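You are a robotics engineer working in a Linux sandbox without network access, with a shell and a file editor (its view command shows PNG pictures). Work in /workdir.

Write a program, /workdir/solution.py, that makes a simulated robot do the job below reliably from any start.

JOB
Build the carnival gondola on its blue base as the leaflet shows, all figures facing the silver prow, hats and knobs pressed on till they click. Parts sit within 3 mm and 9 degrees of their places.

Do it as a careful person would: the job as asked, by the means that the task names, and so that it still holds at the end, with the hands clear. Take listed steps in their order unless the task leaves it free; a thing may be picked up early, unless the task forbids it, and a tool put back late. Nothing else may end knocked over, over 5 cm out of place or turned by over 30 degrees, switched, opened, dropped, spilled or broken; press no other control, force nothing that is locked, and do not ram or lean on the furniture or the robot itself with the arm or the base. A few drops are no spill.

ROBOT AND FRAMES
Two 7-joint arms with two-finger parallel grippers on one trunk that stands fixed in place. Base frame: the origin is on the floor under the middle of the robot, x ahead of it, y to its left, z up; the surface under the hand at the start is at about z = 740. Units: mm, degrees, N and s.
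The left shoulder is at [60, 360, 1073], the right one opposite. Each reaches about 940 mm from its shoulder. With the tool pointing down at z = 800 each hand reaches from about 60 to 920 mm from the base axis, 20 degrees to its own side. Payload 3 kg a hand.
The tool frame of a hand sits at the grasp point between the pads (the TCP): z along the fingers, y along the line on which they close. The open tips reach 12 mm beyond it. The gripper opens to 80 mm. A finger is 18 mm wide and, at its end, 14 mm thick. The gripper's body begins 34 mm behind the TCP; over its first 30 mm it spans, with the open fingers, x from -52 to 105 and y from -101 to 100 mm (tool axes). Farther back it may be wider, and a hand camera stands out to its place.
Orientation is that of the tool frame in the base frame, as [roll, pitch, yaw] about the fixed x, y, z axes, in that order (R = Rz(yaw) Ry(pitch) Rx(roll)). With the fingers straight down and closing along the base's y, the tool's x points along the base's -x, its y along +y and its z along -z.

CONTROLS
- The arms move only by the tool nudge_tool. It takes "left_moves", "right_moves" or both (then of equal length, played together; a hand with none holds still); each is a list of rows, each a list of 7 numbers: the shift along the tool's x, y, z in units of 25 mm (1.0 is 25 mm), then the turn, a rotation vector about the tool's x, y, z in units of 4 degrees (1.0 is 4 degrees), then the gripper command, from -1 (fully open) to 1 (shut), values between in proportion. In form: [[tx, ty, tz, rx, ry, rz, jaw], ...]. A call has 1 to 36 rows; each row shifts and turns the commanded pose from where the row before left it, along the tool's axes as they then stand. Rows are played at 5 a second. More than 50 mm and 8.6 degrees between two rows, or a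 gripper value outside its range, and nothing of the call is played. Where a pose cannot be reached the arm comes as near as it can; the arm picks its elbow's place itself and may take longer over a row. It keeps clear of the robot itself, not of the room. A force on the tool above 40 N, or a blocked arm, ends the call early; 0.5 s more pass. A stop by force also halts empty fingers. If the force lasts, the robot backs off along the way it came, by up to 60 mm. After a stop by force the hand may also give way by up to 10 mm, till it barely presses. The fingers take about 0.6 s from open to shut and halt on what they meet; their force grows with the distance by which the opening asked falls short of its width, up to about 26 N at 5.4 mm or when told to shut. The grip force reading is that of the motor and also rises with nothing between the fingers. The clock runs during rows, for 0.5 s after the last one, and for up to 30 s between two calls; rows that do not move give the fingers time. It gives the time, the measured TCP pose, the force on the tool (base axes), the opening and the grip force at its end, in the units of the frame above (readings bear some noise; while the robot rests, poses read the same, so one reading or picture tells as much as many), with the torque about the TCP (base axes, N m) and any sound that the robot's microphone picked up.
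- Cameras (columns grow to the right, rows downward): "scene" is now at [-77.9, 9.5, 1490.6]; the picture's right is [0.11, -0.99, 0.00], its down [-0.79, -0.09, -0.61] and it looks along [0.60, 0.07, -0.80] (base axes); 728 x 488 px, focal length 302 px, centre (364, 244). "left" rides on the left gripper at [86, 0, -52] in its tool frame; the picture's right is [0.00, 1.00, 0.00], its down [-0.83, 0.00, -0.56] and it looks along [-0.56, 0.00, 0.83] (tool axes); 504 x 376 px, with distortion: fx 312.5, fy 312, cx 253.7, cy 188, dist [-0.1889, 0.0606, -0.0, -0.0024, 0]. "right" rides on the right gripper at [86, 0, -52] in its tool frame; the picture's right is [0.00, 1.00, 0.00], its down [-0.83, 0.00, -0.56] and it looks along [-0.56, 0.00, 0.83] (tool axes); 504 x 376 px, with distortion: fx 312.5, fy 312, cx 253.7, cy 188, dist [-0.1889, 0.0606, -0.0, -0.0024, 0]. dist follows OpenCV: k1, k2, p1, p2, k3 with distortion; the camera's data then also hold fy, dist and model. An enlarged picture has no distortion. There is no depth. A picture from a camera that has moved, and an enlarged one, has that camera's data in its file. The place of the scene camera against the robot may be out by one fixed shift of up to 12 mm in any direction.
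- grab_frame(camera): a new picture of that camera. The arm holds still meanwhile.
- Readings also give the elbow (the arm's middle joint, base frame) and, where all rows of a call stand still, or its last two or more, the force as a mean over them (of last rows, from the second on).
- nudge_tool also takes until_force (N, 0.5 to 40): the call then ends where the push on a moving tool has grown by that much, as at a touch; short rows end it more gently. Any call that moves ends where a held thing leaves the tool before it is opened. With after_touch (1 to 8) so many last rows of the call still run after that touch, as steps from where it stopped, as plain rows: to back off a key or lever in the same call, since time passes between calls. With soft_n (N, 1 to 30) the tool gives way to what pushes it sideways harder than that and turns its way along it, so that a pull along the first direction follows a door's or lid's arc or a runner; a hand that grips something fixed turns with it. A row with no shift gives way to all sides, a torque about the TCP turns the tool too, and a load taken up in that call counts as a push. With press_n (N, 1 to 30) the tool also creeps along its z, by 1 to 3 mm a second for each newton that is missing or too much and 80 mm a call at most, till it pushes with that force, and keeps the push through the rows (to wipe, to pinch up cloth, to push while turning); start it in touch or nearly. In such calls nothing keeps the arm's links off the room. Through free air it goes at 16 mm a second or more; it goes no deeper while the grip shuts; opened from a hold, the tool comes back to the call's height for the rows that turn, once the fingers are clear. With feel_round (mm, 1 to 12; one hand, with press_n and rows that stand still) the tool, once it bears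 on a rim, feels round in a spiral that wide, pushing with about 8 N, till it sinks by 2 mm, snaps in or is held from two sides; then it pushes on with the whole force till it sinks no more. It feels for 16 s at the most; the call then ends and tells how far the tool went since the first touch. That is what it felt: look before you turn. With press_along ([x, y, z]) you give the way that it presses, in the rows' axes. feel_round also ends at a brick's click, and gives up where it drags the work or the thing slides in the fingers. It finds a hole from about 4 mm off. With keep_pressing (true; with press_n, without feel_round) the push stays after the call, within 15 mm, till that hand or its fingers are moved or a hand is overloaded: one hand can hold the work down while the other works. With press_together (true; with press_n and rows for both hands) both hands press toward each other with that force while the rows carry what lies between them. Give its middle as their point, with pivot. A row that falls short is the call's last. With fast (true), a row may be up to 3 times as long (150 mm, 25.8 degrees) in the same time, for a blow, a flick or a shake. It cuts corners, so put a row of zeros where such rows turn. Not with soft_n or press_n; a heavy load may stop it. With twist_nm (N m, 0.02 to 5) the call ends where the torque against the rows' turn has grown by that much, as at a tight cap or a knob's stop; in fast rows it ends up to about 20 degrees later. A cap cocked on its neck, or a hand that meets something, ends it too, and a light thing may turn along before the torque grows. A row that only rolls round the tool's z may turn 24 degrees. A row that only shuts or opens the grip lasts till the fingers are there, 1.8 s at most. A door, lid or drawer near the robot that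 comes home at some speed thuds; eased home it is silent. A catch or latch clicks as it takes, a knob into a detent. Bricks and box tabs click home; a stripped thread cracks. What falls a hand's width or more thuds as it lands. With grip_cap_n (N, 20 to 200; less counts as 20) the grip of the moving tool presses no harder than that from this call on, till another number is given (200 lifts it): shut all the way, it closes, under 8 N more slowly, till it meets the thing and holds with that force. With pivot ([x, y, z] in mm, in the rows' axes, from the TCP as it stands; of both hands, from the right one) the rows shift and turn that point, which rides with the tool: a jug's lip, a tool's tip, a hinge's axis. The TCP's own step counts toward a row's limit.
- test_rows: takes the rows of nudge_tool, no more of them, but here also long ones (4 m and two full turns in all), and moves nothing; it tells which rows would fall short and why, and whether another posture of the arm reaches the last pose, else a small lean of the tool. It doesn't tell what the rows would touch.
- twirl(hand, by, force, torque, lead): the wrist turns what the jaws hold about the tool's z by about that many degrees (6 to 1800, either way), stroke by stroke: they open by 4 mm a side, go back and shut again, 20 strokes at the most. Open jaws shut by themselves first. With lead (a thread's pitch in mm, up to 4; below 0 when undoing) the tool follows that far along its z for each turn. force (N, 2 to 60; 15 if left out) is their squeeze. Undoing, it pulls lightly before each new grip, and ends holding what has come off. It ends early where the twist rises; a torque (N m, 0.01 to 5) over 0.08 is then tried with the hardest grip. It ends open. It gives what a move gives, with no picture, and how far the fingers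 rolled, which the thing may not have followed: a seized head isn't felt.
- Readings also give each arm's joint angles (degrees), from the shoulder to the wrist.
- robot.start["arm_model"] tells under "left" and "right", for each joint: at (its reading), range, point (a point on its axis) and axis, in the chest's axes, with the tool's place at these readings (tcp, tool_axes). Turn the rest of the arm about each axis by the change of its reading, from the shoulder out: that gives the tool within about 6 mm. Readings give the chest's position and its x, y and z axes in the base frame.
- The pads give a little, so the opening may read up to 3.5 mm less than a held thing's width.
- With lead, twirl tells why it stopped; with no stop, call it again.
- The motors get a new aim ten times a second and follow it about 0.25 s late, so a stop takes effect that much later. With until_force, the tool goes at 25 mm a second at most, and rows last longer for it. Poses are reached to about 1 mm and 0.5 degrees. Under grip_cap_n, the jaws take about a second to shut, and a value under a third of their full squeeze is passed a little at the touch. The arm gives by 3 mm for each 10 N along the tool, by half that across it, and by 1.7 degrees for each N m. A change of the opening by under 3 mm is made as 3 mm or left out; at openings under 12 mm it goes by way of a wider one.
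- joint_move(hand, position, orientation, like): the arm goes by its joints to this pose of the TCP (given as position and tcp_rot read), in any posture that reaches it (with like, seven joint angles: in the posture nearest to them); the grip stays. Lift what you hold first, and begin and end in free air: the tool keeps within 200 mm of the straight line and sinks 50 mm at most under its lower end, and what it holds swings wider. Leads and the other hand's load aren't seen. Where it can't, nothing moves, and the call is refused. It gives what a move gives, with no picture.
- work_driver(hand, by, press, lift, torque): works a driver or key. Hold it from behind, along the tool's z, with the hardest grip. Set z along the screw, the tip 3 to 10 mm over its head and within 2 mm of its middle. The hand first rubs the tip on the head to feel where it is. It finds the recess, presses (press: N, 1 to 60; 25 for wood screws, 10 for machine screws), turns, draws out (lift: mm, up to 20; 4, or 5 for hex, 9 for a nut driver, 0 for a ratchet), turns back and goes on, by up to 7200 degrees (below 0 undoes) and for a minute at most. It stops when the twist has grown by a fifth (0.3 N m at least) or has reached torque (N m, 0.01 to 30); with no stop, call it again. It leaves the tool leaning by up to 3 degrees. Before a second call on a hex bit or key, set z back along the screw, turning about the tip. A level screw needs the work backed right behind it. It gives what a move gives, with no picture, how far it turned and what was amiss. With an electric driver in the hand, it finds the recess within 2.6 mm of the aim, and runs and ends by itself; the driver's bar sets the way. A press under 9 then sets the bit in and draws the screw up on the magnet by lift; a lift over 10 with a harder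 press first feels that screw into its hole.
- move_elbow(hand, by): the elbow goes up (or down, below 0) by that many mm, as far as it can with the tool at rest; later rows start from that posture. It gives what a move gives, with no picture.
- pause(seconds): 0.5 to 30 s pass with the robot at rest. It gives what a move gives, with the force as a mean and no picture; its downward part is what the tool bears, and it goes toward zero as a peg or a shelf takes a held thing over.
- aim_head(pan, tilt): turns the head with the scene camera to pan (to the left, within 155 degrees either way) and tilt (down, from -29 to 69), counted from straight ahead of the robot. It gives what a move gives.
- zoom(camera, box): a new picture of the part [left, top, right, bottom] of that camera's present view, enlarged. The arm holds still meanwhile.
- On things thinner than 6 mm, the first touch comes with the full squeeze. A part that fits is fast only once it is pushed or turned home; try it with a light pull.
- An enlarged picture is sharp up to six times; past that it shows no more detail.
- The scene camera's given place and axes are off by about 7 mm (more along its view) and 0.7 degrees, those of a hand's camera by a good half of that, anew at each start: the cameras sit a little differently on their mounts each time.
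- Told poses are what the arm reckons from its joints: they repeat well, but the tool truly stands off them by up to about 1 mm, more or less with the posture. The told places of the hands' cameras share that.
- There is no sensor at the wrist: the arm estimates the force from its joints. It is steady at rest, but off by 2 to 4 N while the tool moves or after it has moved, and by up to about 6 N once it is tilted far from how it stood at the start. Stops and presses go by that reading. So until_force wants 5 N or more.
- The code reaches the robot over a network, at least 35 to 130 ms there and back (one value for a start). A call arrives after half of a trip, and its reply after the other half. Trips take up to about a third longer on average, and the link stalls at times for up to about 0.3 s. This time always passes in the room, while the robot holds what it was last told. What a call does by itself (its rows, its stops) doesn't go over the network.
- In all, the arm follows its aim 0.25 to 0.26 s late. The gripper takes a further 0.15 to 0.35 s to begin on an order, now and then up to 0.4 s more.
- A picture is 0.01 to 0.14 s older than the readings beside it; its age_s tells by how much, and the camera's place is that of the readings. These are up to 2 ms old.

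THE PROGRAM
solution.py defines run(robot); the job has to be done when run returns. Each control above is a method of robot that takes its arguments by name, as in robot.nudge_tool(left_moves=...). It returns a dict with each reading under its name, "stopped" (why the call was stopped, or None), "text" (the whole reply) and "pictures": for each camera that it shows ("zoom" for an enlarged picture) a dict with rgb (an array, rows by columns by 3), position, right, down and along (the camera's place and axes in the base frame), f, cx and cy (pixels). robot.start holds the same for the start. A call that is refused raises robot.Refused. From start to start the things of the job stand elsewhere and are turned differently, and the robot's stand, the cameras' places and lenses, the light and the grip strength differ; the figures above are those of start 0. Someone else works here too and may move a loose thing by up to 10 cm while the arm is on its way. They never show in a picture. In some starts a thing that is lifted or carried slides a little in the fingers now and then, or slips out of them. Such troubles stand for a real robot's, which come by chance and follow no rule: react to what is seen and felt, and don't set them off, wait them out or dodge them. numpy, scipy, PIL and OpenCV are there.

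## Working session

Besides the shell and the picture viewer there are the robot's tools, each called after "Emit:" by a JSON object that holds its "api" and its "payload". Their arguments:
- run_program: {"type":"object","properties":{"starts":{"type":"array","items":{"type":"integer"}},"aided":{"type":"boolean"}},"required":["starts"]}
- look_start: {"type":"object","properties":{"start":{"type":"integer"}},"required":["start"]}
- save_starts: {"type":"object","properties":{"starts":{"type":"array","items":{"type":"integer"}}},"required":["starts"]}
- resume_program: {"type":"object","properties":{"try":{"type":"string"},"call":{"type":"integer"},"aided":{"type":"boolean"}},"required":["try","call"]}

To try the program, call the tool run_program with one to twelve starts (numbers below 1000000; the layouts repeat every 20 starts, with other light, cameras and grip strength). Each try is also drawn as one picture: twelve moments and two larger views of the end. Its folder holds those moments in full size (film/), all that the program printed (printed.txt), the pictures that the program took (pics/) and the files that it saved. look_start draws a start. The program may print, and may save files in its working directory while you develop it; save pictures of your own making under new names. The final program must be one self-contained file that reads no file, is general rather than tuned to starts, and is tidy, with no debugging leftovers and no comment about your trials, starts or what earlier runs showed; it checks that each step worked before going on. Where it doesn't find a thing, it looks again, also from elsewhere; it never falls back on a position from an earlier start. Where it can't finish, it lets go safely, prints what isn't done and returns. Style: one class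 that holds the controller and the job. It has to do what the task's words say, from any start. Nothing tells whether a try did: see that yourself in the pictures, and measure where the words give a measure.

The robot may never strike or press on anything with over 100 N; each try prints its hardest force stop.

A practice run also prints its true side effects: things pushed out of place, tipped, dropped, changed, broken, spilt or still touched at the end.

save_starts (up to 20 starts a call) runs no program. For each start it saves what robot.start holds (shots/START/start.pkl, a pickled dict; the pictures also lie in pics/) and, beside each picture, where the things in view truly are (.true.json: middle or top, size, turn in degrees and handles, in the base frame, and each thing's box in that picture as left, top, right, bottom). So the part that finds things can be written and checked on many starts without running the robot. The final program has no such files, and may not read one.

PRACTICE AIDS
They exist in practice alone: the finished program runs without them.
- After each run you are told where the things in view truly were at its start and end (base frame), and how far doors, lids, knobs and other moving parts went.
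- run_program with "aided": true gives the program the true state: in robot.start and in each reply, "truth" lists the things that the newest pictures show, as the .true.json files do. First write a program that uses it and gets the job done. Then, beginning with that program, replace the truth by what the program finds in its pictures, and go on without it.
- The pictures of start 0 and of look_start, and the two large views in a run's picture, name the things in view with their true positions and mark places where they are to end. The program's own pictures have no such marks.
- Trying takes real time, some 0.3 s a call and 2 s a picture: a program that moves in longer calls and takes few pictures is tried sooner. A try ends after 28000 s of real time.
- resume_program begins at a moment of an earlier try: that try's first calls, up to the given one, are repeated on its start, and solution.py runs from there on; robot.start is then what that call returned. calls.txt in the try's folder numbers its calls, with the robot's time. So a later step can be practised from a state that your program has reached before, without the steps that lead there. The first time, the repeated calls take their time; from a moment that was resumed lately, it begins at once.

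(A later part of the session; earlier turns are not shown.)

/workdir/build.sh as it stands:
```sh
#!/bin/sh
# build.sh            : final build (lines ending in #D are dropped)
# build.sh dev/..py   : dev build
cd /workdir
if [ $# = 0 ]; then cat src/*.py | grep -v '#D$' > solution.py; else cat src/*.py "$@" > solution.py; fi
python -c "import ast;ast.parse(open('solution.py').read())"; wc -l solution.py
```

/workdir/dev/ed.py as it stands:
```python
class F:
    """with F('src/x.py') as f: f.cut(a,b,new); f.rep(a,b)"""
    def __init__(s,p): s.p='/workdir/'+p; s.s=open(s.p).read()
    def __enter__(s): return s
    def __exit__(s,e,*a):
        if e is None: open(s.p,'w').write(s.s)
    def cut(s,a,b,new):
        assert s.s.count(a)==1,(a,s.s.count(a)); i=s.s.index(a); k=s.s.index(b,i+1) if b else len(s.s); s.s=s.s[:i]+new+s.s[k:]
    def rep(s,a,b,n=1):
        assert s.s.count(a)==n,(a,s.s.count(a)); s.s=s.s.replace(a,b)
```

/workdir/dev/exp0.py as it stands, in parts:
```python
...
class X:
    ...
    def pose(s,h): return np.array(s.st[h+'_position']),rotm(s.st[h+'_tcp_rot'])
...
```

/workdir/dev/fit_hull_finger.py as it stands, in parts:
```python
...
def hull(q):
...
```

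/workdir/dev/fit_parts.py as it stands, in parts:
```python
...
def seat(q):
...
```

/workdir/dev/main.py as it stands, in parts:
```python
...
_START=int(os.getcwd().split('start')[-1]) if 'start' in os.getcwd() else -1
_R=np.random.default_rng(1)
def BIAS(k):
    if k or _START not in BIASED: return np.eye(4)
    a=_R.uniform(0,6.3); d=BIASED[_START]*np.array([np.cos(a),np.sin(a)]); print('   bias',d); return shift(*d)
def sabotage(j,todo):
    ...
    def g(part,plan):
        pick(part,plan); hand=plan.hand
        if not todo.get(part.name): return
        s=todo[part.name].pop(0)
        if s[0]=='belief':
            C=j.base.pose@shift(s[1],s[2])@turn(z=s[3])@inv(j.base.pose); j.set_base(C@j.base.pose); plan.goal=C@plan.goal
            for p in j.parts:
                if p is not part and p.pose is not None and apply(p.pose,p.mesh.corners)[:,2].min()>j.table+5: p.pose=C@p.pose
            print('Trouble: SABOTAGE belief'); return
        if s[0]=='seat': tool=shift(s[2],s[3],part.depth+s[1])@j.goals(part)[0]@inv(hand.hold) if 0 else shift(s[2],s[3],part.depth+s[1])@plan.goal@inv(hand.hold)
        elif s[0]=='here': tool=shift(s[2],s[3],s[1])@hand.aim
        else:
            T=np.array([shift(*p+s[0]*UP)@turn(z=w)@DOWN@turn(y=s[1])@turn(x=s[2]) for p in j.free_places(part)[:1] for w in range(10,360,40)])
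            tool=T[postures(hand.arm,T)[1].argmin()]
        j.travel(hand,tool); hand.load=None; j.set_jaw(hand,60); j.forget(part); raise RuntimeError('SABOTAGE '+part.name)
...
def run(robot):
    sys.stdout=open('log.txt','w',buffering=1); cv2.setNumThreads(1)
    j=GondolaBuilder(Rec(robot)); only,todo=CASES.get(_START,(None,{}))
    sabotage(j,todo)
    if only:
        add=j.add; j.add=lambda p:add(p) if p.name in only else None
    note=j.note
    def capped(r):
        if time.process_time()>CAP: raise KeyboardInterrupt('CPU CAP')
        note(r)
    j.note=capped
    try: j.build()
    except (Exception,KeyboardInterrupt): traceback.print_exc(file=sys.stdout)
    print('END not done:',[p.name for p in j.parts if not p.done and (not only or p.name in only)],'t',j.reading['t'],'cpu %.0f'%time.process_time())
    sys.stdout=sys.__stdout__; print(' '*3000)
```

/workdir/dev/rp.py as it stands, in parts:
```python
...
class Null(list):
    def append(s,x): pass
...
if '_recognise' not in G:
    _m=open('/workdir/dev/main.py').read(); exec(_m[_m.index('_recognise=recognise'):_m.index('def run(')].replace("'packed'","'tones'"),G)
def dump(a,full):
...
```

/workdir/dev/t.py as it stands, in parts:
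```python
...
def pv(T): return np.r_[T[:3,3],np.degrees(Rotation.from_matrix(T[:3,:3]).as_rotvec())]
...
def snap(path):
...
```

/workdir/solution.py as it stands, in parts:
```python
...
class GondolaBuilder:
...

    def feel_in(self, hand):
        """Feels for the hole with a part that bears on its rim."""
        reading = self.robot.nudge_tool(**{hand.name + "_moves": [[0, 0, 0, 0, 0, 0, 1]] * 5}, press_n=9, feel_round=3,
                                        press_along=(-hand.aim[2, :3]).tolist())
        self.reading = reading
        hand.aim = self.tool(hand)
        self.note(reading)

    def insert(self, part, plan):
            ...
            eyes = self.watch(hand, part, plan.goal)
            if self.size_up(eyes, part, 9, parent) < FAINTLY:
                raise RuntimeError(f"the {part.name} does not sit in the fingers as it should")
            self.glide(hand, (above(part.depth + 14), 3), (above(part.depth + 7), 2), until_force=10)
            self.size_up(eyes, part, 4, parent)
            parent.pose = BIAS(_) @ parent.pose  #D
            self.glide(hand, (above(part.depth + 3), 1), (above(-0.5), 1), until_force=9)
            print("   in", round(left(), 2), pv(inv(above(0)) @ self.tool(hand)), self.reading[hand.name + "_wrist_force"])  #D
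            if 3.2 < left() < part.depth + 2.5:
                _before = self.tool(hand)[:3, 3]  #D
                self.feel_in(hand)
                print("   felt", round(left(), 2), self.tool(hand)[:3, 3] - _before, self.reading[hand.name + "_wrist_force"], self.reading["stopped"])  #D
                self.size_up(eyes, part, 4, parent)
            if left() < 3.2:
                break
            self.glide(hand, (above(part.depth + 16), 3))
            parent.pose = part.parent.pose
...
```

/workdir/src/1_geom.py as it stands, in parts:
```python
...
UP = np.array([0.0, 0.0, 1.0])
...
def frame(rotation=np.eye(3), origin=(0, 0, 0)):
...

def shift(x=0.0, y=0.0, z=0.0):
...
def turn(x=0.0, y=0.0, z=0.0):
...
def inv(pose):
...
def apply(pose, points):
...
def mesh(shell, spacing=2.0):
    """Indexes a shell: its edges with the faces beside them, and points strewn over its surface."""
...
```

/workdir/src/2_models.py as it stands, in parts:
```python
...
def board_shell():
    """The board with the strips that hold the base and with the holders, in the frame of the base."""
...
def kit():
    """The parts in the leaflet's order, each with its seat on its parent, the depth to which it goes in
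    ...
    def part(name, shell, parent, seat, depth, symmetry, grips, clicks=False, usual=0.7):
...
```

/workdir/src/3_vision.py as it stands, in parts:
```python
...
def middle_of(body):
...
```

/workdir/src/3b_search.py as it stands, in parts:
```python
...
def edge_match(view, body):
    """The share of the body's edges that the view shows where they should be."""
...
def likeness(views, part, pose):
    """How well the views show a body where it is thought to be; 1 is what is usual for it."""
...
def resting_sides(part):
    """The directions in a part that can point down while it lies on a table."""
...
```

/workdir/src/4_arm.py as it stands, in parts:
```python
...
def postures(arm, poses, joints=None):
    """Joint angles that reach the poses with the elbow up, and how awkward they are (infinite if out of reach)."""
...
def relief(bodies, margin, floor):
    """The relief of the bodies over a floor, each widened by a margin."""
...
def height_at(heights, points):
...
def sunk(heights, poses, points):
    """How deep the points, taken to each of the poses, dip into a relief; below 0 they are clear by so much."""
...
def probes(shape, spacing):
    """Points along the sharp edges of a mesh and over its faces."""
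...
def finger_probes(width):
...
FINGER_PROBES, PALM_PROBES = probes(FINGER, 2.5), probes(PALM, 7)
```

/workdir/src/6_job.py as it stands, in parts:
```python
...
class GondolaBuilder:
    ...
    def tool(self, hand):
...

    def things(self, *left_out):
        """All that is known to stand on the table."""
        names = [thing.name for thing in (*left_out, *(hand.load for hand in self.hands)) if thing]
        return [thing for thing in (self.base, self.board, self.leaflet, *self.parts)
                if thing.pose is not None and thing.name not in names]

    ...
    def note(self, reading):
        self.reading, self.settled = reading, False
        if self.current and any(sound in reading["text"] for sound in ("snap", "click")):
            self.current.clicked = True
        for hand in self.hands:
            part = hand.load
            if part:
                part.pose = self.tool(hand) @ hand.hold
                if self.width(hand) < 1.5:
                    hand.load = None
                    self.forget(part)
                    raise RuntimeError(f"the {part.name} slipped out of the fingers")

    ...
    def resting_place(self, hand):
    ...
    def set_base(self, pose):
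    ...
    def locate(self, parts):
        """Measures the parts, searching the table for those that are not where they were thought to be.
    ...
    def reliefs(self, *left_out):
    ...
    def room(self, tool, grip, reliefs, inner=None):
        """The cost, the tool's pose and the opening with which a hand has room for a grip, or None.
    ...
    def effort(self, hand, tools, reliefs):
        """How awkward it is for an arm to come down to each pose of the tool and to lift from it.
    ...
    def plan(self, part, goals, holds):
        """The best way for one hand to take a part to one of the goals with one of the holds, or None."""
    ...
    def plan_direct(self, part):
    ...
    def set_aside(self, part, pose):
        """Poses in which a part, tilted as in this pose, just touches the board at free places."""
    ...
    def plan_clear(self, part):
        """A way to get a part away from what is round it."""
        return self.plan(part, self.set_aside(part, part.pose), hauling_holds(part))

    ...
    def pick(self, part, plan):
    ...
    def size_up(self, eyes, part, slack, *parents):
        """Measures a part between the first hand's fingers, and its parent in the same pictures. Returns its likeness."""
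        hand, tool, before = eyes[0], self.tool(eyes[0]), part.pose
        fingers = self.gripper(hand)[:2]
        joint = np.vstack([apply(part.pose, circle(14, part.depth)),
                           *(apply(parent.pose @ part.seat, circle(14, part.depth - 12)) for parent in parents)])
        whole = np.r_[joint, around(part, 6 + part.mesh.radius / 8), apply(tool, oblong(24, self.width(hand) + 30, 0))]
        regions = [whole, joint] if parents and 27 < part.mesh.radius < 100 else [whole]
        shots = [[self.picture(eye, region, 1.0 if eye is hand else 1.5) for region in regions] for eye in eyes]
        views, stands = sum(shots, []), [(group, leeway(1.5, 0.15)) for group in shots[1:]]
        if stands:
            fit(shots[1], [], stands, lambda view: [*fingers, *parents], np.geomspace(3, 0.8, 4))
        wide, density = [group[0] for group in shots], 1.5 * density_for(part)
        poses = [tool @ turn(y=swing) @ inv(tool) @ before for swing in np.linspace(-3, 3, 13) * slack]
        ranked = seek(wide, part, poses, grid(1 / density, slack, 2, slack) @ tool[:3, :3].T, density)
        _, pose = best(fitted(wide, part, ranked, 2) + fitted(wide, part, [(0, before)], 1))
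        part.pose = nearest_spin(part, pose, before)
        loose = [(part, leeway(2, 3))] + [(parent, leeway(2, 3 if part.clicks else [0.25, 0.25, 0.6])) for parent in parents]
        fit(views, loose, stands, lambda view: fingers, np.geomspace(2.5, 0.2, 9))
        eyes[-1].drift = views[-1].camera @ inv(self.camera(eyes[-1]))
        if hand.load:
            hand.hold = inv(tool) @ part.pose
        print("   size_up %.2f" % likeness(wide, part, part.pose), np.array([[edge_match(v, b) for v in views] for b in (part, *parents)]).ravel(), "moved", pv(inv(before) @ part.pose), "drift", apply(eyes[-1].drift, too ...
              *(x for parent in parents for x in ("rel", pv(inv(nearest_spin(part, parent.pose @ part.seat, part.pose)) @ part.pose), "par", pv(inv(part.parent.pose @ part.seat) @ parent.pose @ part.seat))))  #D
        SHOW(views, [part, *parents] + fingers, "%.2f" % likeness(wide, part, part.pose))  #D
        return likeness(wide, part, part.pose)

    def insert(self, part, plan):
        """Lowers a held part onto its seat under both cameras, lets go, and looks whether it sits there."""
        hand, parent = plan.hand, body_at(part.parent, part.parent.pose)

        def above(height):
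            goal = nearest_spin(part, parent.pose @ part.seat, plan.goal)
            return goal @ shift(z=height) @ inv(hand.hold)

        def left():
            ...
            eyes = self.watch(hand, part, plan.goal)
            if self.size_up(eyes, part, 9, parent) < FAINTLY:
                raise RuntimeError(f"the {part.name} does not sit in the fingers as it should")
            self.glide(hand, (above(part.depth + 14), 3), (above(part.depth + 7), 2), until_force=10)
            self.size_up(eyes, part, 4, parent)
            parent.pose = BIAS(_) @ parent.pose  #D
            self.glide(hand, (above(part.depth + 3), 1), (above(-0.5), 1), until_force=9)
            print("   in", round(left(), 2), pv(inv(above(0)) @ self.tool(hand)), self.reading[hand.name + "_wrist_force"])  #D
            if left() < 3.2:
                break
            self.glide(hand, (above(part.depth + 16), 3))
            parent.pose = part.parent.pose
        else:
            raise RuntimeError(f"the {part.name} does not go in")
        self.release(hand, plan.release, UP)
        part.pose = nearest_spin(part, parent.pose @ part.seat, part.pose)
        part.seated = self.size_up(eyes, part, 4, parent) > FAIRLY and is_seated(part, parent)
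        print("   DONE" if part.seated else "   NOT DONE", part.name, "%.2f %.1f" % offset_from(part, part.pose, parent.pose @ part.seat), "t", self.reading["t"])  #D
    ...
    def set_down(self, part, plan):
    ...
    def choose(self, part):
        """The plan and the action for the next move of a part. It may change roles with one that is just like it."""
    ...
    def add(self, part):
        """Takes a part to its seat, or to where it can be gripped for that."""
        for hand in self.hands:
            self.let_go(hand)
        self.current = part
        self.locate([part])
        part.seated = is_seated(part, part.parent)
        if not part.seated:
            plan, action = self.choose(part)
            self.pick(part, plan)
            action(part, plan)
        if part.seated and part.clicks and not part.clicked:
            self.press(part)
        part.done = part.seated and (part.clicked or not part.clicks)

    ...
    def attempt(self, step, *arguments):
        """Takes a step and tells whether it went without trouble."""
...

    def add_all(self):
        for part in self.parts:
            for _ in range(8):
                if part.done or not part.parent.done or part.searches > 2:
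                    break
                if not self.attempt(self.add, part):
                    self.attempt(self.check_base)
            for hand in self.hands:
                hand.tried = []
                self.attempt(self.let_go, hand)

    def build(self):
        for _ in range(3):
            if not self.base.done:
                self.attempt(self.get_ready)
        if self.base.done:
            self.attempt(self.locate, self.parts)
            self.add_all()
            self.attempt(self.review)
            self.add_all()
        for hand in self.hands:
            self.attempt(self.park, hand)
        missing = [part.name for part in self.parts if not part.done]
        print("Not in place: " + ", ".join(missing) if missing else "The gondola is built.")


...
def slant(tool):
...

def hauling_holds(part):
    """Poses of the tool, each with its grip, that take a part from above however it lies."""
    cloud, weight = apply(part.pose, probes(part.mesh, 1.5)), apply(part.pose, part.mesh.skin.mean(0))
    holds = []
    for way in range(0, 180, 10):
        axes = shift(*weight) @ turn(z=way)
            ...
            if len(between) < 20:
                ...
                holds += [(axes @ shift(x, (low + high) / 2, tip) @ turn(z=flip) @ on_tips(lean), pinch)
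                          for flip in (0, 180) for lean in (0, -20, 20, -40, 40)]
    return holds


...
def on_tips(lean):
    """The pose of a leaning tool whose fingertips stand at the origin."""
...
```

```bash
cd /workdir; cat > /tmp/e.py <<'E'
exec(open('dev/ed.py').read())
with F('src/6_job.py') as f:
    f.cut('''    def feel_in(self, hand):''','''    def insert(self, part, plan):''','')
    f.cut('''            if 3.2 < left() < part.depth + 2.5:''','''            if left() < 3.2:
''','')
E
python /tmp/e.py; ls /tmp/snap/026_start119 | tr '\n' ' '; cat > /tmp/a.py <<'E'
import os
os.environ['OMP_NUM_THREADS']=os.environ['OPENBLAS_NUM_THREADS']='1'
exec(open('/workdir/dev/t.py').read())
j,(part,)=snap(glob.glob('/tmp/snap/026_start119/*choose_blackhat*')[0])
print('leaflet',pv(j.leaflet.pose))
part.pose=frame(Rotation.from_rotvec(np.radians([.48,161.3,11.15])).as_matrix(),[649.4,40.8,750.7])
H=hauling_holds(part); print(len(H)); outer,inner=j.reliefs(),j.reliefs(part)
E=[j.effort(h,[t for t,_ in H],outer) for h in j.hands]
print('reach',[np.isfinite(e).sum() for e in E])
R=[j.room(t,g,outer,inner) for t,g in H]; print('room',sum(r is not None for r in R),[ (round(float(min(E[0][k],E[1][k])),1),round(H[k][1].cost,1),round(r.cost,1)) for k,r in enumerate(R) if r][:20])
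print(sorted({round(float(np.degrees(np.arctan2(t[1,1],t[0,1]))%180)) for t,_ in H}))
top=middle_of(part); top[2]=apply(part.pose,part.mesh.corners)[:,2].max()
for lean in (-50,-40,-30,-20,-10,0,10,20,30,40,50):
    T=np.array([shift(*top)@turn(z=w)@on_tips(lean) for w in range(0,360,15)])
    s=np.maximum(sunk(inner[4],T,PALM_PROBES)+4,sunk(inner[2],T,finger_probes(0))+1); e=np.minimum(*[j.effort(h,T,outer) for h in j.hands])
    print('%3d'%lean,' '.join('%3d%s'%(a,' ' if np.isfinite(b) else '*') for a,b in zip(s,e)))
E
python /tmp/a.py
```

```text
0117_choose_hull.pkl log.txt recog Traceback (most recent call last):
  File "/tmp/a.py", line 4, in <module>
    j,(part,)=snap(glob.glob('/tmp/snap/026_start119/*choose_blackhat*')[0])
                   ~~~~~~~~~~~~~~~~~~~~~~~~~~~~~~~~~~~~~~~~~~~~~~~~~~~~~^^^
IndexError: list index out of range
```

```bash
cd /workdir && ls /tmp/snap/*/*choose* | tr '\n' ' ' | cut -c1-1500; cp /tmp/snap/026_start119/0117_choose_hull.pkl dev/snap119.pkl; cat >> dev/t.py <<'E'
def put(j,h,T):
    h.aim=T; j.reading=dict(j.reading); j.reading[h.name+'_joint angles']=np.degrees(postures(h.arm,[T])[0][0]); j.reading[h.name+'_position']=T[:3,3]; j.reading[h.name+'_tcp_rot']=Rotation.from_matrix(T[:3,:3]).as_euler('xyz',degrees=True)
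def staged(name,dx=0,dy=0):
    """builder (layout 19, shifted) with all parts before `name` seated"""
    j,_=snap('/workdir/dev/snap119.pkl'); j.board.mesh=mesh(board_shell(),20); j.board.patch_pose=None; S=shift(dx,dy,0)
    j.set_base(S@j.base.pose); j.leaflet.pose=S@j.leaflet.pose
    for p in j.parts: p.pose=S@p.pose
    for h in j.hands: put(j,h,j.resting_place(h)); h.tried=[]
    for p in j.parts:
        if p.name==name: return j,p
        p.pose=p.parent.pose@p.seat; p.done=True
E
sed -i "s/^j,(part,)=snap.*/j,part=staged('black hat')/" /tmp/a.py; python /tmp/a.py
```

```text
/tmp/snap/025_start106/0126_choose_hull.pkl /tmp/snap/026_start116/0124_choose_hull.pkl /tmp/snap/026_start119/0117_choose_hull.pkl 
leaflet [697.49 -83.31 738.48  -0.     0.    14.39]
900
reach [np.int64(491), np.int64(451)]
room 0 []
[0, 10, 20, 30, 40, 50, 60, 70, 80, 90, 100, 110, 120, 130, 140, 150, 160, 170, 180]
-50 127* 111*  67*  66   71*  73  110  135  149* 156* 178* 210* 228* 229* 226* 208* 171* 153* 149  135  108*  66   77* 128*
-40 108*  89   50   45   64   72  105  128  140* 138* 160* 191* 211* 213* 210* 191* 149* 138* 140  128  103   69   98  108*
-30  87   67   32   23   49   79  101  122  132  127* 136* 167* 186* 188* 186* 166* 127* 127* 131  121   98   78   75   88 
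-20  63   44   13   27   63   88  102  116  123  115  106* 138* 155* 157* 153* 136* 102* 115  123  116  101   86   60   66 
-10  38   14    3   43   76  100  108  113  114  104   80  102  118  119  117  100   83  106  115  113  107   97   75   40 
  0  13    7   10   49   80  103  112  110  111  102   79   76   91   92   90   75   80  103  112  110  111  102   79   44 
 10  21   17   21   50   83  106  115  113  107   97   75   51   62   63   62   50   76  100  108  113  114  104   80   47 
 20  44*  41*  44*  66*  97* 115  123  116  101   86   60   18   22   21   22   27   63   88  102  116  123  115   94*  63*
 30  68*  66*  67*  82* 111* 127* 131  121   98   78   47   -4  -12  -12  -12   14   49   79  101  122  132  127* 109*  80*
 40 122* 127* 121* 130* 133* 138* 140  128  103   69   35   19*  18*   1   21   43   64   72  105  128  140* 138* 134* 130*
 50 166* 170* 168* 171* 171* 153* 149  135  108   66   33*  51*  51*  34*  41*  61   71*  73  110  135  149* 156* 172* 170*
```

```bash
cd /workdir && cat > dev/mc.py <<'E'
"""python dev/mc.py seed count : how often a fallen part near the gondola cannot be gripped"""
import os
os.environ['OMP_NUM_THREADS']=os.environ['OPENBLAS_NUM_THREADS']='1'
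exec(open('/workdir/dev/t.py').read())
def fallen(name,rng,xr=(-200,260),yr=(-70,150)):
    j,part=staged(name,*[(0,0),(50,-100),(100,0),(0,50)][rng.integers(4)])
    j.leaflet.pose=j.base.pose@shift(rng.uniform(-70,70),rng.uniform(165,215),-27)@turn(z=90+rng.uniform(-15,15))
    sides=resting_sides(part); G=relief([j.board,j.base],0,j.table); A=relief(j.things(part),0,j.table)
    while True:
        side=sides[rng.integers(name not in('straw hat','black hat'),len(sides))]
        P=j.base.pose@shift(rng.uniform(*xr),rng.uniform(*yr),0)@turn(z=rng.uniform(0,360))@frame(Rotation.align_vectors([-UP],[side])[0].as_matrix())@shift(*-part.mesh.middle)
        pts=np.r_[part.mesh.corners,part.mesh.skin]; P=shift(z=sunk(G,[P],pts)[0])@P; c=apply(P,pts)
        if abs(height_at(G,apply(P,part.mesh.middle))-c[:,2].min())<1 and sunk(A,[P],pts)[0]<.1: part.pose=P; return j,part
def can(j,part,holds):
    outer,inner=j.reliefs(),j.reliefs(part); holds=sorted(holds,key=lambda h:slant(h[0]))
    holds=[h for h in holds if sunk(outer[4],[h[0]],PALM_PROBES[::4])[0]+4<h[1].slack]
    if not holds: return False
    E=np.minimum(*[j.effort(h,np.array([t for t,_ in holds]),outer) for h in j.hands])
    return any(e<12 and j.room(t,g,outer,inner) for e,(t,g) in zip(E,holds))
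def touch(j,part):
    inner=j.reliefs(part); c=apply(part.pose,part.mesh.skin); top=c[c[:,2]>c[:,2].max()-2].mean(0)
    T=np.array([shift(*top)@turn(z=w)@on_tips(lean) for w in range(0,360,15) for lean in range(-60,61,10)])
    T=T[np.maximum(sunk(inner[4],T,PALM_PROBES)+4,sunk(inner[2],T,finger_probes(0))+1)<0]
    return len(T)>0 and np.minimum(*[j.effort(h,T,inner) for h in j.hands]).min()<12
if __name__=='__main__':
  rng=np.random.default_rng(int(sys.argv[1]))
  for name in ('comb','lantern','gentleman','straw hat','black hat','oar','blue pole','second knob'):
    R=[];t=time.time()
    for k in range(int(sys.argv[2])):
        j,part=fallen(name,rng); a=can(j,part,hauling_holds(part)); b=a or can(j,part,hauling_holds(part,range(-60,61,10))); c=b or touch(j,part); R.append((a,b,c))
        if not b: print('    ',name,apply(inv(j.base.pose),middle_of(part)).round(),'touch'*int(c),flush=True)
    print(name,np.mean(R,0),round(time.time()-t),flush=True)
E
cat > /tmp/e.py <<'E'
exec(open('dev/ed.py').read())
with F('src/6_job.py') as f:
    f.rep("def hauling_holds(part):","def hauling_holds(part, leans=(0, -20, 20, -40, 40)):")
    f.rep("for flip in (0, 180) for lean in (0, -20, 20, -40, 40)]","for flip in (0, 180) for lean in leans]")
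E
python /tmp/e.py; (timeout 560 python dev/mc.py 1 20 > /tmp/mc1.txt 2>&1 &); timeout 560 python dev/mc.py 2 20 > /tmp/mc2.txt 2>&1; sleep 8; paste /tmp/mc1.txt /tmp/mc2.txt | expand -t 48
```

```text
comb [1. 1. 1.] 29                              comb [1. 1. 1.] 25
lantern [1. 1. 1.] 17                           lantern [1. 1. 1.] 17
gentleman [1. 1. 1.] 23                         gentleman [1. 1. 1.] 26
     straw hat [201. 121. -22.] touch                straw hat [229. 116. -22.] touch
     straw hat [87. 58.  5.] touch                   straw hat [253. -43.  -7.] touch
     straw hat [127. 122. -22.] touch                straw hat [-154.  -38.    5.] touch
     straw hat [-91. 106. -22.] touch                straw hat [-139.   81.  -11.] touch
     straw hat [229. 139. -22.] touch                straw hat [170. -43.   5.] touch
     straw hat [-139.  107.  -22.] touch             straw hat [-139.  -32.    5.] touch
     straw hat [  2. -60.   5.] touch                straw hat [-33. 138. -22.] touch
     straw hat [-59. -61.   5.] touch           straw hat [0.65 0.65 1.  ] 15
     straw hat [-62.  33.   9.] touch           black hat [1. 1. 1.] 17
straw hat [0.55 0.55 1.  ] 15                   oar [1. 1. 1.] 19
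black hat [1. 1. 1.] 17                         blue pole [1. 1. 1.] 28
oar [1. 1. 1.] 18                               second knob [1. 1. 1.] 15
blue pole [1. 1. 1.] 30                         
     second knob [46. 31.  7.]                  
     second knob [-35.  31.   9.]               
     second knob [-3. 38.  9.]                  
second knob [0.85 0.85 0.85] 15                 
```

```bash
cd /workdir && cat > /tmp/a.py <<'E'
import os
os.environ['OMP_NUM_THREADS']=os.environ['OPENBLAS_NUM_THREADS']='1'
exec(open('/workdir/dev/t.py').read())
for part in kit()[1:]:
    o=[]
    for side in resting_sides(part):
        part.pose=shift(500,0,760)@frame(Rotation.align_vectors([-UP],[side])[0].as_matrix()); H=hauling_holds(part,[0])
        o.append('%s:%d'%(np.round(side,1),len(H)))
    print(part.name,*o)
E
python /tmp/a.py
```

```text
curl [-0. -0. -1.]:128 [ 0. -1. -0.]:204 [-0.  1. -0.]:212 [-1.   0.  -0.1]:104 [ 1.   0.  -0.1]:102 [0.1 0.  1. ]:46
comb [-0. -0. -1.]:122 [-0.  1. -0.]:276 [ 0. -1. -0.]:280 [ 1.  -0.  -0.2]:114 [-1.  0. -0.]:116 [ 0.3 -0.   0.9]:82
seat [-0. -0. -1.]:248 [-1.  0. -0.]:248 [0.8 0.  0.6]:250 [ 0.  1. -0.]:224 [ 0. -1. -0.]:224 [ 0.8 -0.  -0.6]:172
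lantern [-0. -0. -1.]:180 [ 1.   0.1 -0.1]:134 [0. 0. 1.]:70
gondolier [-0. -0. -1.]:186 [-1.  -0.1  0. ]:240 [-0.6  0.8  0. ]:238 [-0.4 -0.9  0. ]:242 [0.4 0.9 0. ]:236 [ 0.6 -0.8  0.1]:232 [1.  0.  0.1]:234 [-0. -0.  1.]:206
lady [-0. -0. -1.]:176 [-1.  -0.2  0. ]:234 [-0.6  0.8  0. ]:226 [-0.4 -0.9  0. ]:240 [0.3 1.  0. ]:240 [ 0.6 -0.8  0. ]:242 [1.  0.1 0. ]:240 [-0. -0.  1.]:188
gentleman [-0. -0. -1.]:172 [-1.   0.2  0. ]:236 [-0.6 -0.8  0. ]:236 [-0.4  0.9  0. ]:242 [ 0.4 -0.9  0. ]:236 [0.6 0.8 0. ]:238 [ 1.  -0.1  0. ]:240 [-0. -0.  1.]:182
straw hat [-0. -0. -1.]:0 [0. 0. 1.]:108 [ 0.7 -0.5  0.6]:84
black hat [-0. -0. -1.]:178 [0. 0. 1.]:180 [ 0.4 -0.7  0.6]:106 [-0.5 -0.9  0. ]:154
oar [-0. -0. -1.]:76 [ 0.  1. -0.]:202 [ 0. -1. -0.]:202 [-0.7 -0.   0.7]:136 [ 0.8 -0.  -0.5]:136
red pole [-0. -0. -1.]:180 [ 0.9  0.4 -0. ]:234 [-0. -0.  1.]:180
blue pole [-0. -0. -1.]:180 [ 0.9  0.4 -0. ]:234 [-0. -0.  1.]:180
first knob [-0. -0. -1.]:108 [-0.6 -0.8  0. ]:108 [-0.  0.  1.]:108
second knob [-0. -0. -1.]:108 [-0.6 -0.8  0. ]:108 [-0.  0.  1.]:108
```

```bash
cd /workdir && cat > /tmp/e.py <<'E'
exec(open('dev/ed.py').read())
with F('src/6_job.py') as f:
    f.cut('''    def things(self, *left_out):''','''    # moves''','''    def riders(self, carrier):
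        """The parts that have been put on a thing, and those on them."""
        children = [part for part in self.parts if part.parent is carrier and part.done]
        return children + [rider for child in children for rider in self.riders(child)]

    def place_riders(self, carrier):
        for rider in self.riders(carrier):
            rider.pose = rider.parent.pose @ rider.seat

    def things(self, *left_out):
        """All that is known to stand on the table."""
        carried = [thing for hand in self.hands if hand.load for thing in (hand.load, *self.riders(hand.load))]
        names = [thing.name for thing in (*left_out, *carried)]
        return [thing for thing in (self.base, self.board, self.leaflet, *self.parts)
                if thing.pose is not None and thing.name not in names]

''')
    f.rep('''                part.pose = self.tool(hand) @ hand.hold
                if self.width''','''                part.pose = self.tool(hand) @ hand.hold
                self.place_riders(part)
                if self.width''')
    f.rep('''        self.locate([part])
''','''        self.locate([part])
        self.place_riders(part)
''')
    f.rep('''        return self.plan(part, self.set_aside(part, part.pose), hauling_holds(part))''',
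          '''        return self.plan(part, self.set_aside(part, part.pose), hauling_holds(part, range(-60, 61, 10)))''')
    f.rep('''        return likeness(wide, part, part.pose)
''','''        if stands and any(max(edge_match(view, parent) for view in views) < 0.35 for parent in parents):
            part.parent.done, part.parent.measured = part.parent is self.base, False
            raise RuntimeError(f"the {part.parent.name} is not where it was")
        return likeness(wide, part, part.pose)
''')
    f.cut('''    def add_all(self):''','''    def build(self):''','''    def add_all(self):
        """Adds the parts in their order, with several tries for each, and goes back to any that has come off."""
        tries = dict.fromkeys([part.name for part in self.parts], 8)
        while True:
            due = [part for part in self.parts if part.parent.done and not part.done and part.searches < 3 and tries[part.name]]
            if not due:
                break
            if due[0] is not self.current:
                for hand in self.hands:
                    hand.tried = []
            tries[due[0].name] -= 1
            if not self.attempt(self.add, due[0]):
                self.attempt(self.check_base)
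        self.current = None
        for hand in self.hands:
            self.attempt(self.let_go, hand)

''')
    f.cut('''def hauling_holds(part''','''    holds = []
    for way in range(0, 180, 10):''','''def hauling_holds(part, leans=(0, -20, 20, -40, 40)):
    """Poses of the tool, each with its grip, that take a part from above however it lies; if need be, over a flat brim."""
    cloud, weight = apply(part.pose, probes(part.mesh, 1.5)), apply(part.pose, part.mesh.skin.mean(0))
    return pinches(part, cloud, weight, leans) or pinches(part, cloud[cloud[:, 2] > cloud[:, 2].min() + 2], weight, leans)


def pinches(part, cloud, weight, leans):
    """Holds on the widest places of a cloud of points, near its weight."""
''')
with F('dev/main.py') as f:
    f.rep('''        pick(part,plan); hand=plan.hand
''','''        if todo.get(part.name) and todo[part.name][0][0]=='hull':
            s=todo[part.name].pop(0); hull=j.parts[0]; old=[(p,p.pose) for p in j.parts]; hull.measured=False
            j.locate([hull]); P=j.plan_direct(hull); pick(hull,P); P.goal=j.base.pose@hull.seat@shift(s[1],s[2],s[4])@turn(z=s[3]); j.set_down(hull,P)
            for p,x in old: p.pose=x
            print('Trouble: SABOTAGE hull')
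        pick(part,plan); hand=plan.hand
''')
    f.rep("def BIAS(k):\n    if k or","def BIAS(k):\n    if k>=BIASED.get(_START,(0,0))[1] or")
    f.rep("d=BIASED[_START]*","d=BIASED[_START][0]*")
    f.rep("_R=np.random.default_rng(1)","_R=np.random.default_rng(abs(_START))")
open('dev/cases.py','w').write('''CAP=900
BIASED={141:(1.3,1),142:(1.6,2),143:(2.2,2)}
_S=['hull','curl','comb','seat','lantern']
CASES={141:(_S,{}),142:(_S,{}),143:(_S,{}),145:(_S,{'comb':('hull',12,-14,12,0)}),146:(_S+['gondolier'],{'gondolier':('hull',6,3,3,8)}),
 119:(['hull','curl','comb','seat','lantern','gondolier','lady','gentleman','straw hat','black hat'],{})}
''')
E
python /tmp/e.py; sed -i "s/add=j.add; j.add=lambda p:add(p) if p.name in only else None/add=j.add; j.add=lambda p:add(p) if p.name in only else None/" dev/main.py; sed -i "s/^H=hauling_holds.*/t=time.time(); print(j.choose(part)[0].cost,time.time()-t); raise SystemExit/" /tmp/a.py; cat > /tmp/a.py <<'E'
import os
os.environ['OMP_NUM_THREADS']=os.environ['OPENBLAS_NUM_THREADS']='1'
exec(open('/workdir/dev/t.py').read())
j,part=staged('black hat')
part.pose=frame(Rotation.from_rotvec(np.radians([.48,161.3,11.15])).as_matrix(),[649.4,40.8,750.7]); part.measured=True
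t=time.time(); print(j.choose(part)[0].cost,time.time()-t)
j,part=staged('straw hat'); print(len(hauling_holds(part,[0])),[ (g.width,round(g.slack,1),round(t[2,3]-part.pose[2,3],1),round(g.cost,1)) for t,g in hauling_holds(part,[0])[:6]])
part.pose=j.base.pose@shift(-91,106,-26.8); part.measured=True; j.choose(part)
E
python /tmp/a.py; ./build.sh dev/rec.py dev/cases.py dev/main.py
```

```text
PLAN black hat clear left 5.98 33 45 tilts [30, 30] call 0
5.977988562865756 5.861433744430542
108 [(15, np.float64(4.9), np.float64(15.1), np.float64(2.7)), (15, np.float64(4.9), np.float64(15.1), np.float64(2.7)), (15, np.float64(5.0), np.float64(15.0), np.float64(1.6)), (15, np.float64(5.0), np.float64(15.0), np.float64(1.6)), (15, np.float64(5.0), np.float64(15.0), np.float64(2.9)), (15, np.float64(5.0), np.float64(15.0), np.float64(2.9))]
PLAN straw hat clear right 3.91 41 35 tilts [30, 30] call 0
2279 solution.py
```

Emit:
{"api": "run_program", "payload": {"starts": [141,142,143,145,146,119]}}

```text
start 141: the program ran to its end; ended at 727 s after 403 calls; force stops 0; side effects: none; picture: runs/028_start141/film.png
truly, at the start (base frame, mm): gondola hull middle [446.0, -120.0, 773.0], turned -90.0 degrees; red seat middle [587.0, 309.0, 767.0], turned 125.0 degrees; pink lady figure middle [679.0, 96.0, 765.0], turned 124.0 degrees; purple gentleman figure middle [404.0, 81.0, 776.0], turned 56.0 degrees; striped gondolier figure middle [462.0, 245.0, 776.0], turned -105.0 degrees; silver prow comb middle [633.0, -369.0, 793.0], turned -90.0 degrees; gold stern curl middle [573.0, -360.0, 783.0], turned -90.0 degrees; wooden oar middle [513.0, -379.0, 797.0], turned -90.0 degrees; little lantern middle [485.0, -339.0, 775.0], turned 131.0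 degrees; red striped pole middle [583.0, -465.0, 810.0], turned -90.0 degrees; blue striped pole middle [518.0, -465.0, 810.0], turned -90.0 degrees; straw hat middle [404.0, 140.0, 756.0], turned -14.0 degrees; black hat middle [583.0, 229.0, 757.0], turned -90.0 degrees; gold knob middle [596.0, -369.0, 758.0], turned 5.0 degrees; gold knob middle [606.0, -404.0, 758.0], turned -26.0 degrees; canal base middle [583.0, -120.0, 763.0], turned -90.0 degrees
truly, at the end (base frame, mm): gondola hull middle [575.0, -119.0, 789.0], turned -90.0 degrees; red seat middle [575.0, -82.0, 796.0], turned -90.0 degrees; pink lady figure middle [679.0, 96.0, 765.0], turned 124.0 degrees; purple gentleman figure middle [404.0, 81.0, 776.0], turned 56.0 degrees; striped gondolier figure middle [462.0, 245.0, 776.0], turned -105.0 degrees; silver prow comb middle [574.0, -248.0, 827.0], turned -90.0 degrees; gold stern curl middle [576.0, -1.0, 817.0], turned -90.0 degrees; wooden oar middle [513.0, -379.0, 797.0], turned -90.0 degrees; little lantern middle [575.0, -205.0, 807.0], turned 90.0 degrees; red striped pole middle [583.0, -465.0, 810.0], turned -90.0 degrees; blue striped pole middle [518.0, -465.0, 810.0], turned -90.0 degrees; straw hat middle [404.0, 140.0, 756.0], turned -14.0 degrees; black hat middle [583.0, 229.0, 757.0], turned -90.0 degrees; gold knob middle [596.0, -369.0, 758.0], turned 6.0 degrees; gold knob middle [606.0, -404.0, 758.0], turned -27.0 degrees

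start 142: the program ran to its end; ended at 545 s after 345 calls; force stops 0; side effects: none; picture: runs/028_start142/film.png
truly, at the start (base frame, mm): gondola hull middle [396.0, -20.0, 773.0], turned -90.0 degrees; red seat middle [417.0, 293.0, 772.0], turned -95.0 degrees; pink lady figure middle [435.0, 333.0, 776.0], turned 91.0 degrees; purple gentleman figure middle [328.0, 161.0, 776.0], turned 84.0 degrees; striped gondolier figure middle [339.0, 77.0, 776.0], turned -129.0 degrees; silver prow comb middle [583.0, -269.0, 793.0], turned -90.0 degrees; gold stern curl middle [523.0, -260.0, 783.0], turned -90.0 degrees; wooden oar middle [463.0, -279.0, 797.0], turned -90.0 degrees; little lantern middle [615.0, -318.0, 775.0], turned -77.0 degrees; red striped pole middle [533.0, -365.0, 810.0], turned -90.0 degrees; blue striped pole middle [468.0, -365.0, 810.0], turned -90.0 degrees; straw hat middle [600.0, 244.0, 756.0], turned 1.0 degrees; black hat middle [533.0, 329.0, 757.0], turned -90.0 degrees; canal base middle [533.0, -20.0, 763.0], turned -90.0 degrees; gondola work board middle [458.0, -20.0, 754.0], turned -90.0 degrees; folded teal t-shirt middle [613.0, -554.0, 771.0], turned -89.0 degrees
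truly, at the end (base frame, mm): gondola hull middle [525.0, -20.0, 789.0], turned -89.0 degrees; red seat middle [525.0, 16.0, 796.0], turned -90.0 degrees; pink lady figure middle [435.0, 333.0, 776.0], turned 91.0 degrees; purple gentleman figure middle [328.0, 161.0, 776.0], turned 84.0 degrees; striped gondolier figure middle [339.0, 77.0, 776.0], turned -129.0 degrees; silver prow comb middle [527.0, -149.0, 827.0], turned -89.0 degrees; gold stern curl middle [524.0, 98.0, 817.0], turned -90.0 degrees; wooden oar middle [463.0, -279.0, 797.0], turned -90.0 degrees; little lantern middle [526.0, -105.0, 807.0], turned -91.0 degrees; red striped pole middle [533.0, -365.0, 810.0], turned -90.0 degrees; blue striped pole middle [468.0, -365.0, 810.0], turned -90.0 degrees; straw hat middle [600.0, 244.0, 756.0], turned 1.0 degrees; black hat middle [533.0, 329.0, 757.0], turned -90.0 degrees; gold knob middle [400.0, -364.0, 758.0], turned -49.0 degrees; gold knob middle [430.0, -256.0, 758.0], turned -74.0 degrees; red tape gun middle [487.0, -786.0, 769.0], turned 10.0 degrees

start 143: the program ran to its end; ended at 639 s after 456 calls; force stops 0; side effects: none; picture: runs/028_start143/film.png
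truly, at the start (base frame, mm): gondola hull middle [396.0, 30.0, 773.0], turned -90.0 degrees; red seat middle [653.0, 357.0, 755.0], turned 134.0 degrees; pink lady figure middle [608.0, 283.0, 776.0], turned 97.0 degrees; purple gentleman figure middle [452.0, 313.0, 776.0], turned -73.0 degrees; striped gondolier figure middle [532.0, 461.0, 765.0], turned 27.0 degrees; silver prow comb middle [583.0, -219.0, 793.0], turned -90.0 degrees; gold stern curl middle [523.0, -210.0, 783.0], turned -90.0 degrees; wooden oar middle [463.0, -229.0, 797.0], turned -90.0 degrees; little lantern middle [560.0, -247.0, 775.0], turned -72.0 degrees; red striped pole middle [533.0, -315.0, 810.0], turned -90.0 degrees; blue striped pole middle [468.0, -315.0, 810.0], turned -90.0 degrees; straw hat middle [324.0, 204.0, 756.0], turned -28.0 degrees; black hat middle [533.0, 379.0, 757.0], turned -90.0 degrees; gold knob middle [508.0, -308.0, 758.0], turned -34.0 degrees; canal base middle [533.0, 30.0, 763.0], turned -90.0 degrees; gondola work board middle [458.0, 30.0, 754.0], turned -90.0 degrees
truly, at the end (base frame, mm): gondola hull middle [525.0, 29.0, 789.0], turned -90.0 degrees; red seat middle [524.0, 65.0, 796.0], turned -90.0 degrees; pink lady figure middle [608.0, 283.0, 776.0], turned 97.0 degrees; purple gentleman figure middle [452.0, 313.0, 776.0], turned -73.0 degrees; striped gondolier figure middle [532.0, 461.0, 765.0], turned 27.0 degrees; silver prow comb middle [526.0, -99.0, 827.0], turned -90.0 degrees; gold stern curl middle [524.0, 147.0, 817.0], turned -90.0 degrees; wooden oar middle [463.0, -229.0, 797.0], turned -90.0 degrees; little lantern middle [526.0, -56.0, 807.0], turned 0.0 degrees; red striped pole middle [533.0, -315.0, 810.0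], turned -90.0 degrees; blue striped pole middle [468.0, -315.0, 810.0], turned -90.0 degrees; straw hat middle [324.0, 204.0, 756.0], turned -28.0 degrees; black hat middle [533.0, 379.0, 757.0], turned -90.0 degrees; gold knob middle [495.0, -240.0, 758.0], turned -54.0 degrees; gold knob middle [509.0, -308.0, 758.0], turned 34.0 degrees; red tape gun middle [487.0, -736.0, 769.0], turned 10.0 degrees

start 145: the program ran to its end; ended at 787 s after 456 calls; force stops 0; side effects: none; picture: runs/028_start145/film.png
truly, at the start (base frame, mm): gondola hull middle [396.0, 30.0, 773.0], turned -90.0 degrees; red seat middle [421.0, 310.0, 772.0], turned 38.0 degrees; pink lady figure middle [464.0, 439.0, 776.0], turned 169.0 degrees; purple gentleman figure middle [383.0, 253.0, 776.0], turned -87.0 degrees; striped gondolier figure middle [652.0, 387.0, 749.0], turned -90.0 degrees; silver prow comb middle [583.0, -220.0, 793.0], turned -90.0 degrees; gold stern curl middle [523.0, -211.0, 783.0], turned -90.0 degrees; wooden oar middle [463.0, -230.0, 797.0], turned -90.0 degrees; little lantern middle [551.0, -246.0, 775.0], turned 88.0 degrees; red striped pole middle [533.0, -315.0, 810.0], turned -90.0 degrees; blue striped pole middle [468.0, -315.0, 810.0], turned -90.0 degrees; straw hat middle [684.0, 266.0, 745.0], turned 42.0 degrees; black hat middle [533.0, 379.0, 757.0], turned -90.0 degrees; gold knob middle [428.0, -189.0, 758.0], turned 66.0 degrees; gold knob middle [499.0, -268.0, 758.0], turned 84.0 degrees; canal base middle [533.0, 30.0, 763.0], turned -90.0 degrees
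truly, at the end (base frame, mm): gondola hull middle [525.0, 30.0, 789.0], turned -90.0 degrees; red seat middle [525.0, 67.0, 796.0], turned -90.0 degrees; pink lady figure middle [464.0, 439.0, 776.0], turned 169.0 degrees; purple gentleman figure middle [383.0, 253.0, 776.0], turned -87.0 degrees; striped gondolier figure middle [652.0, 387.0, 749.0], turned -90.0 degrees; silver prow comb middle [525.0, -98.0, 827.0], turned -90.0 degrees; gold stern curl middle [525.0, 148.0, 817.0], turned -90.0 degrees; wooden oar middle [463.0, -230.0, 797.0], turned -90.0 degrees; little lantern middle [525.0, -55.0, 807.0], turned 90.0 degrees; red striped pole middle [533.0, -315.0, 810.0], turned -90.0 degrees; blue striped pole middle [468.0, -315.0, 810.0], turned -90.0 degrees; straw hat middle [684.0, 266.0, 745.0], turned 42.0 degrees; black hat middle [533.0, 379.0, 757.0], turned -90.0 degrees; gold knob middle [429.0, -190.0, 758.0], turned -15.0 degrees; gold knob middle [500.0, -268.0, 758.0], turned 2.0 degrees; red tape gun middle [487.0, -736.0, 769.0], turned 10.0 degrees

start 146: the program ran to its end; ended at 844 s after 509 calls; force stops 0; side effects: none; picture: runs/028_start146/film.png
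truly, at the start (base frame, mm): gondola hull middle [396.0, -20.0, 773.0], turned -90.0 degrees; red seat middle [444.0, 381.0, 772.0], turned -106.0 degrees; pink lady figure middle [310.0, 5.0, 776.0], turned 9.0 degrees; purple gentleman figure middle [616.0, 248.0, 776.0], turned 65.0 degrees; striped gondolier figure middle [339.0, 230.0, 776.0], turned 103.0 degrees; silver prow comb middle [583.0, -269.0, 793.0], turned -90.0 degrees; gold stern curl middle [523.0, -260.0, 783.0], turned -90.0 degrees; wooden oar middle [463.0, -279.0, 797.0], turned -90.0 degrees; little lantern middle [672.0, -302.0, 764.0], turned -153.0 degrees; red striped pole middle [533.0, -365.0, 810.0], turned -90.0 degrees; blue striped pole middle [468.0, -365.0, 810.0], turned -90.0 degrees; straw hat middle [705.0, 313.0, 745.0], turned -136.0 degrees; black hat middle [533.0, 329.0, 757.0], turned -90.0 degrees; gold knob middle [374.0, -289.0, 758.0], turned -11.0 degrees; gold knob middle [433.0, -362.0, 758.0], turned 169.0 degrees; canal base middle [533.0, -20.0, 763.0], turned -90.0 degrees
truly, at the end (base frame, mm): gondola hull middle [525.0, -20.0, 789.0], turned -90.0 degrees; red seat middle [525.0, 16.0, 796.0], turned -90.0 degrees; pink lady figure middle [310.0, 5.0, 776.0], turned 9.0 degrees; purple gentleman figure middle [616.0, 248.0, 776.0], turned 65.0 degrees; striped gondolier figure middle [525.0, 60.0, 823.0], turned -90.0 degrees; silver prow comb middle [527.0, -148.0, 827.0], turned -90.0 degrees; gold stern curl middle [525.0, 98.0, 817.0], turned -90.0 degrees; wooden oar middle [463.0, -279.0, 797.0], turned -90.0 degrees; little lantern middle [525.0, -105.0, 807.0], turned -90.0 degrees; red striped pole middle [533.0, -365.0, 810.0],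 turned -90.0 degrees; blue striped pole middle [468.0, -365.0, 810.0], turned -90.0 degrees; straw hat middle [705.0, 313.0, 745.0], turned -136.0 degrees; black hat middle [533.0, 329.0, 757.0], turned -90.0 degrees; gold knob middle [374.0, -291.0, 758.0], turned -97.0 degrees; gold knob middle [433.0, -363.0, 758.0], turned -105.0 degrees; red tape gun middle [487.0, -786.0, 769.0], turned 10.0 degrees

start 119: the program ran to its end; ended at 1160 s after 725 calls; force stops 0; side effects: none; picture: runs/028_start119/film.png
truly, at the start (base frame, mm): gondola hull middle [376.0, -128.0, 773.0], turned 104.0 degrees; red seat middle [362.0, 174.0, 772.0], turned -70.0 degrees; pink lady figure middle [581.0, 320.0, 776.0], turned 104.0 degrees; purple gentleman figure middle [376.0, 234.0, 776.0], turned 61.0 degrees; striped gondolier figure middle [635.0, 199.0, 765.0], turned -33.0 degrees; silver prow comb middle [583.0, -269.0, 793.0], turned -90.0 degrees; gold stern curl middle [523.0, -260.0, 783.0], turned -90.0 degrees; wooden oar middle [463.0, -279.0, 797.0], turned -90.0 degrees; little lantern middle [512.0, -338.0, 775.0], turned -79.0 degrees; red striped pole middle [533.0, -365.0, 810.0], turned -90.0 degrees; blue striped pole middle [468.0, -365.0, 810.0], turned -90.0 degrees; straw hat middle [430.0, 305.0, 756.0], turned 83.0 degrees; black hat middle [533.0, 329.0, 757.0], turned -90.0 degrees; gold knob middle [496.0, -310.0, 758.0], turned -95.0 degrees; canal base middle [533.0, -20.0, 763.0], turned -90.0 degrees; gondola work board middle [458.0, -20.0, 754.0], turned -90.0 degrees
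truly, at the end (base frame, mm): gondola hull middle [525.0, -20.0, 789.0], turned -90.0 degrees; red seat middle [525.0, 16.0, 796.0], turned -90.0 degrees; pink lady figure middle [525.0, 13.0, 812.0], turned -90.0 degrees; purple gentleman figure middle [526.0, -49.0, 800.0], turned -90.0 degrees; striped gondolier figure middle [525.0, 59.0, 823.0], turned -90.0 degrees; silver prow comb middle [526.0, -149.0, 827.0], turned -90.0 degrees; gold stern curl middle [525.0, 98.0, 817.0], turned -90.0 degrees; wooden oar middle [463.0, -279.0, 797.0], turned -90.0 degrees; little lantern middle [526.0, -105.0, 807.0], turned -1.0 degrees; red striped pole middle [533.0, -365.0, 810.0], turned -90.0 degrees; blue striped pole middle [468.0, -365.0, 810.0], turned -90.0 degrees; straw hat middle [525.0, 59.0, 847.0], turned 69.0 degrees; black hat middle [526.0, -52.0, 825.0], turned -89.0 degrees; gold knob middle [380.0, -368.0, 758.0], turned -75.0 degrees; gold knob middle [497.0, -310.0, 758.0], turned -18.0 degrees; red tape gun middle [487.0, -786.0, 769.0], turned 10.0 degrees
```

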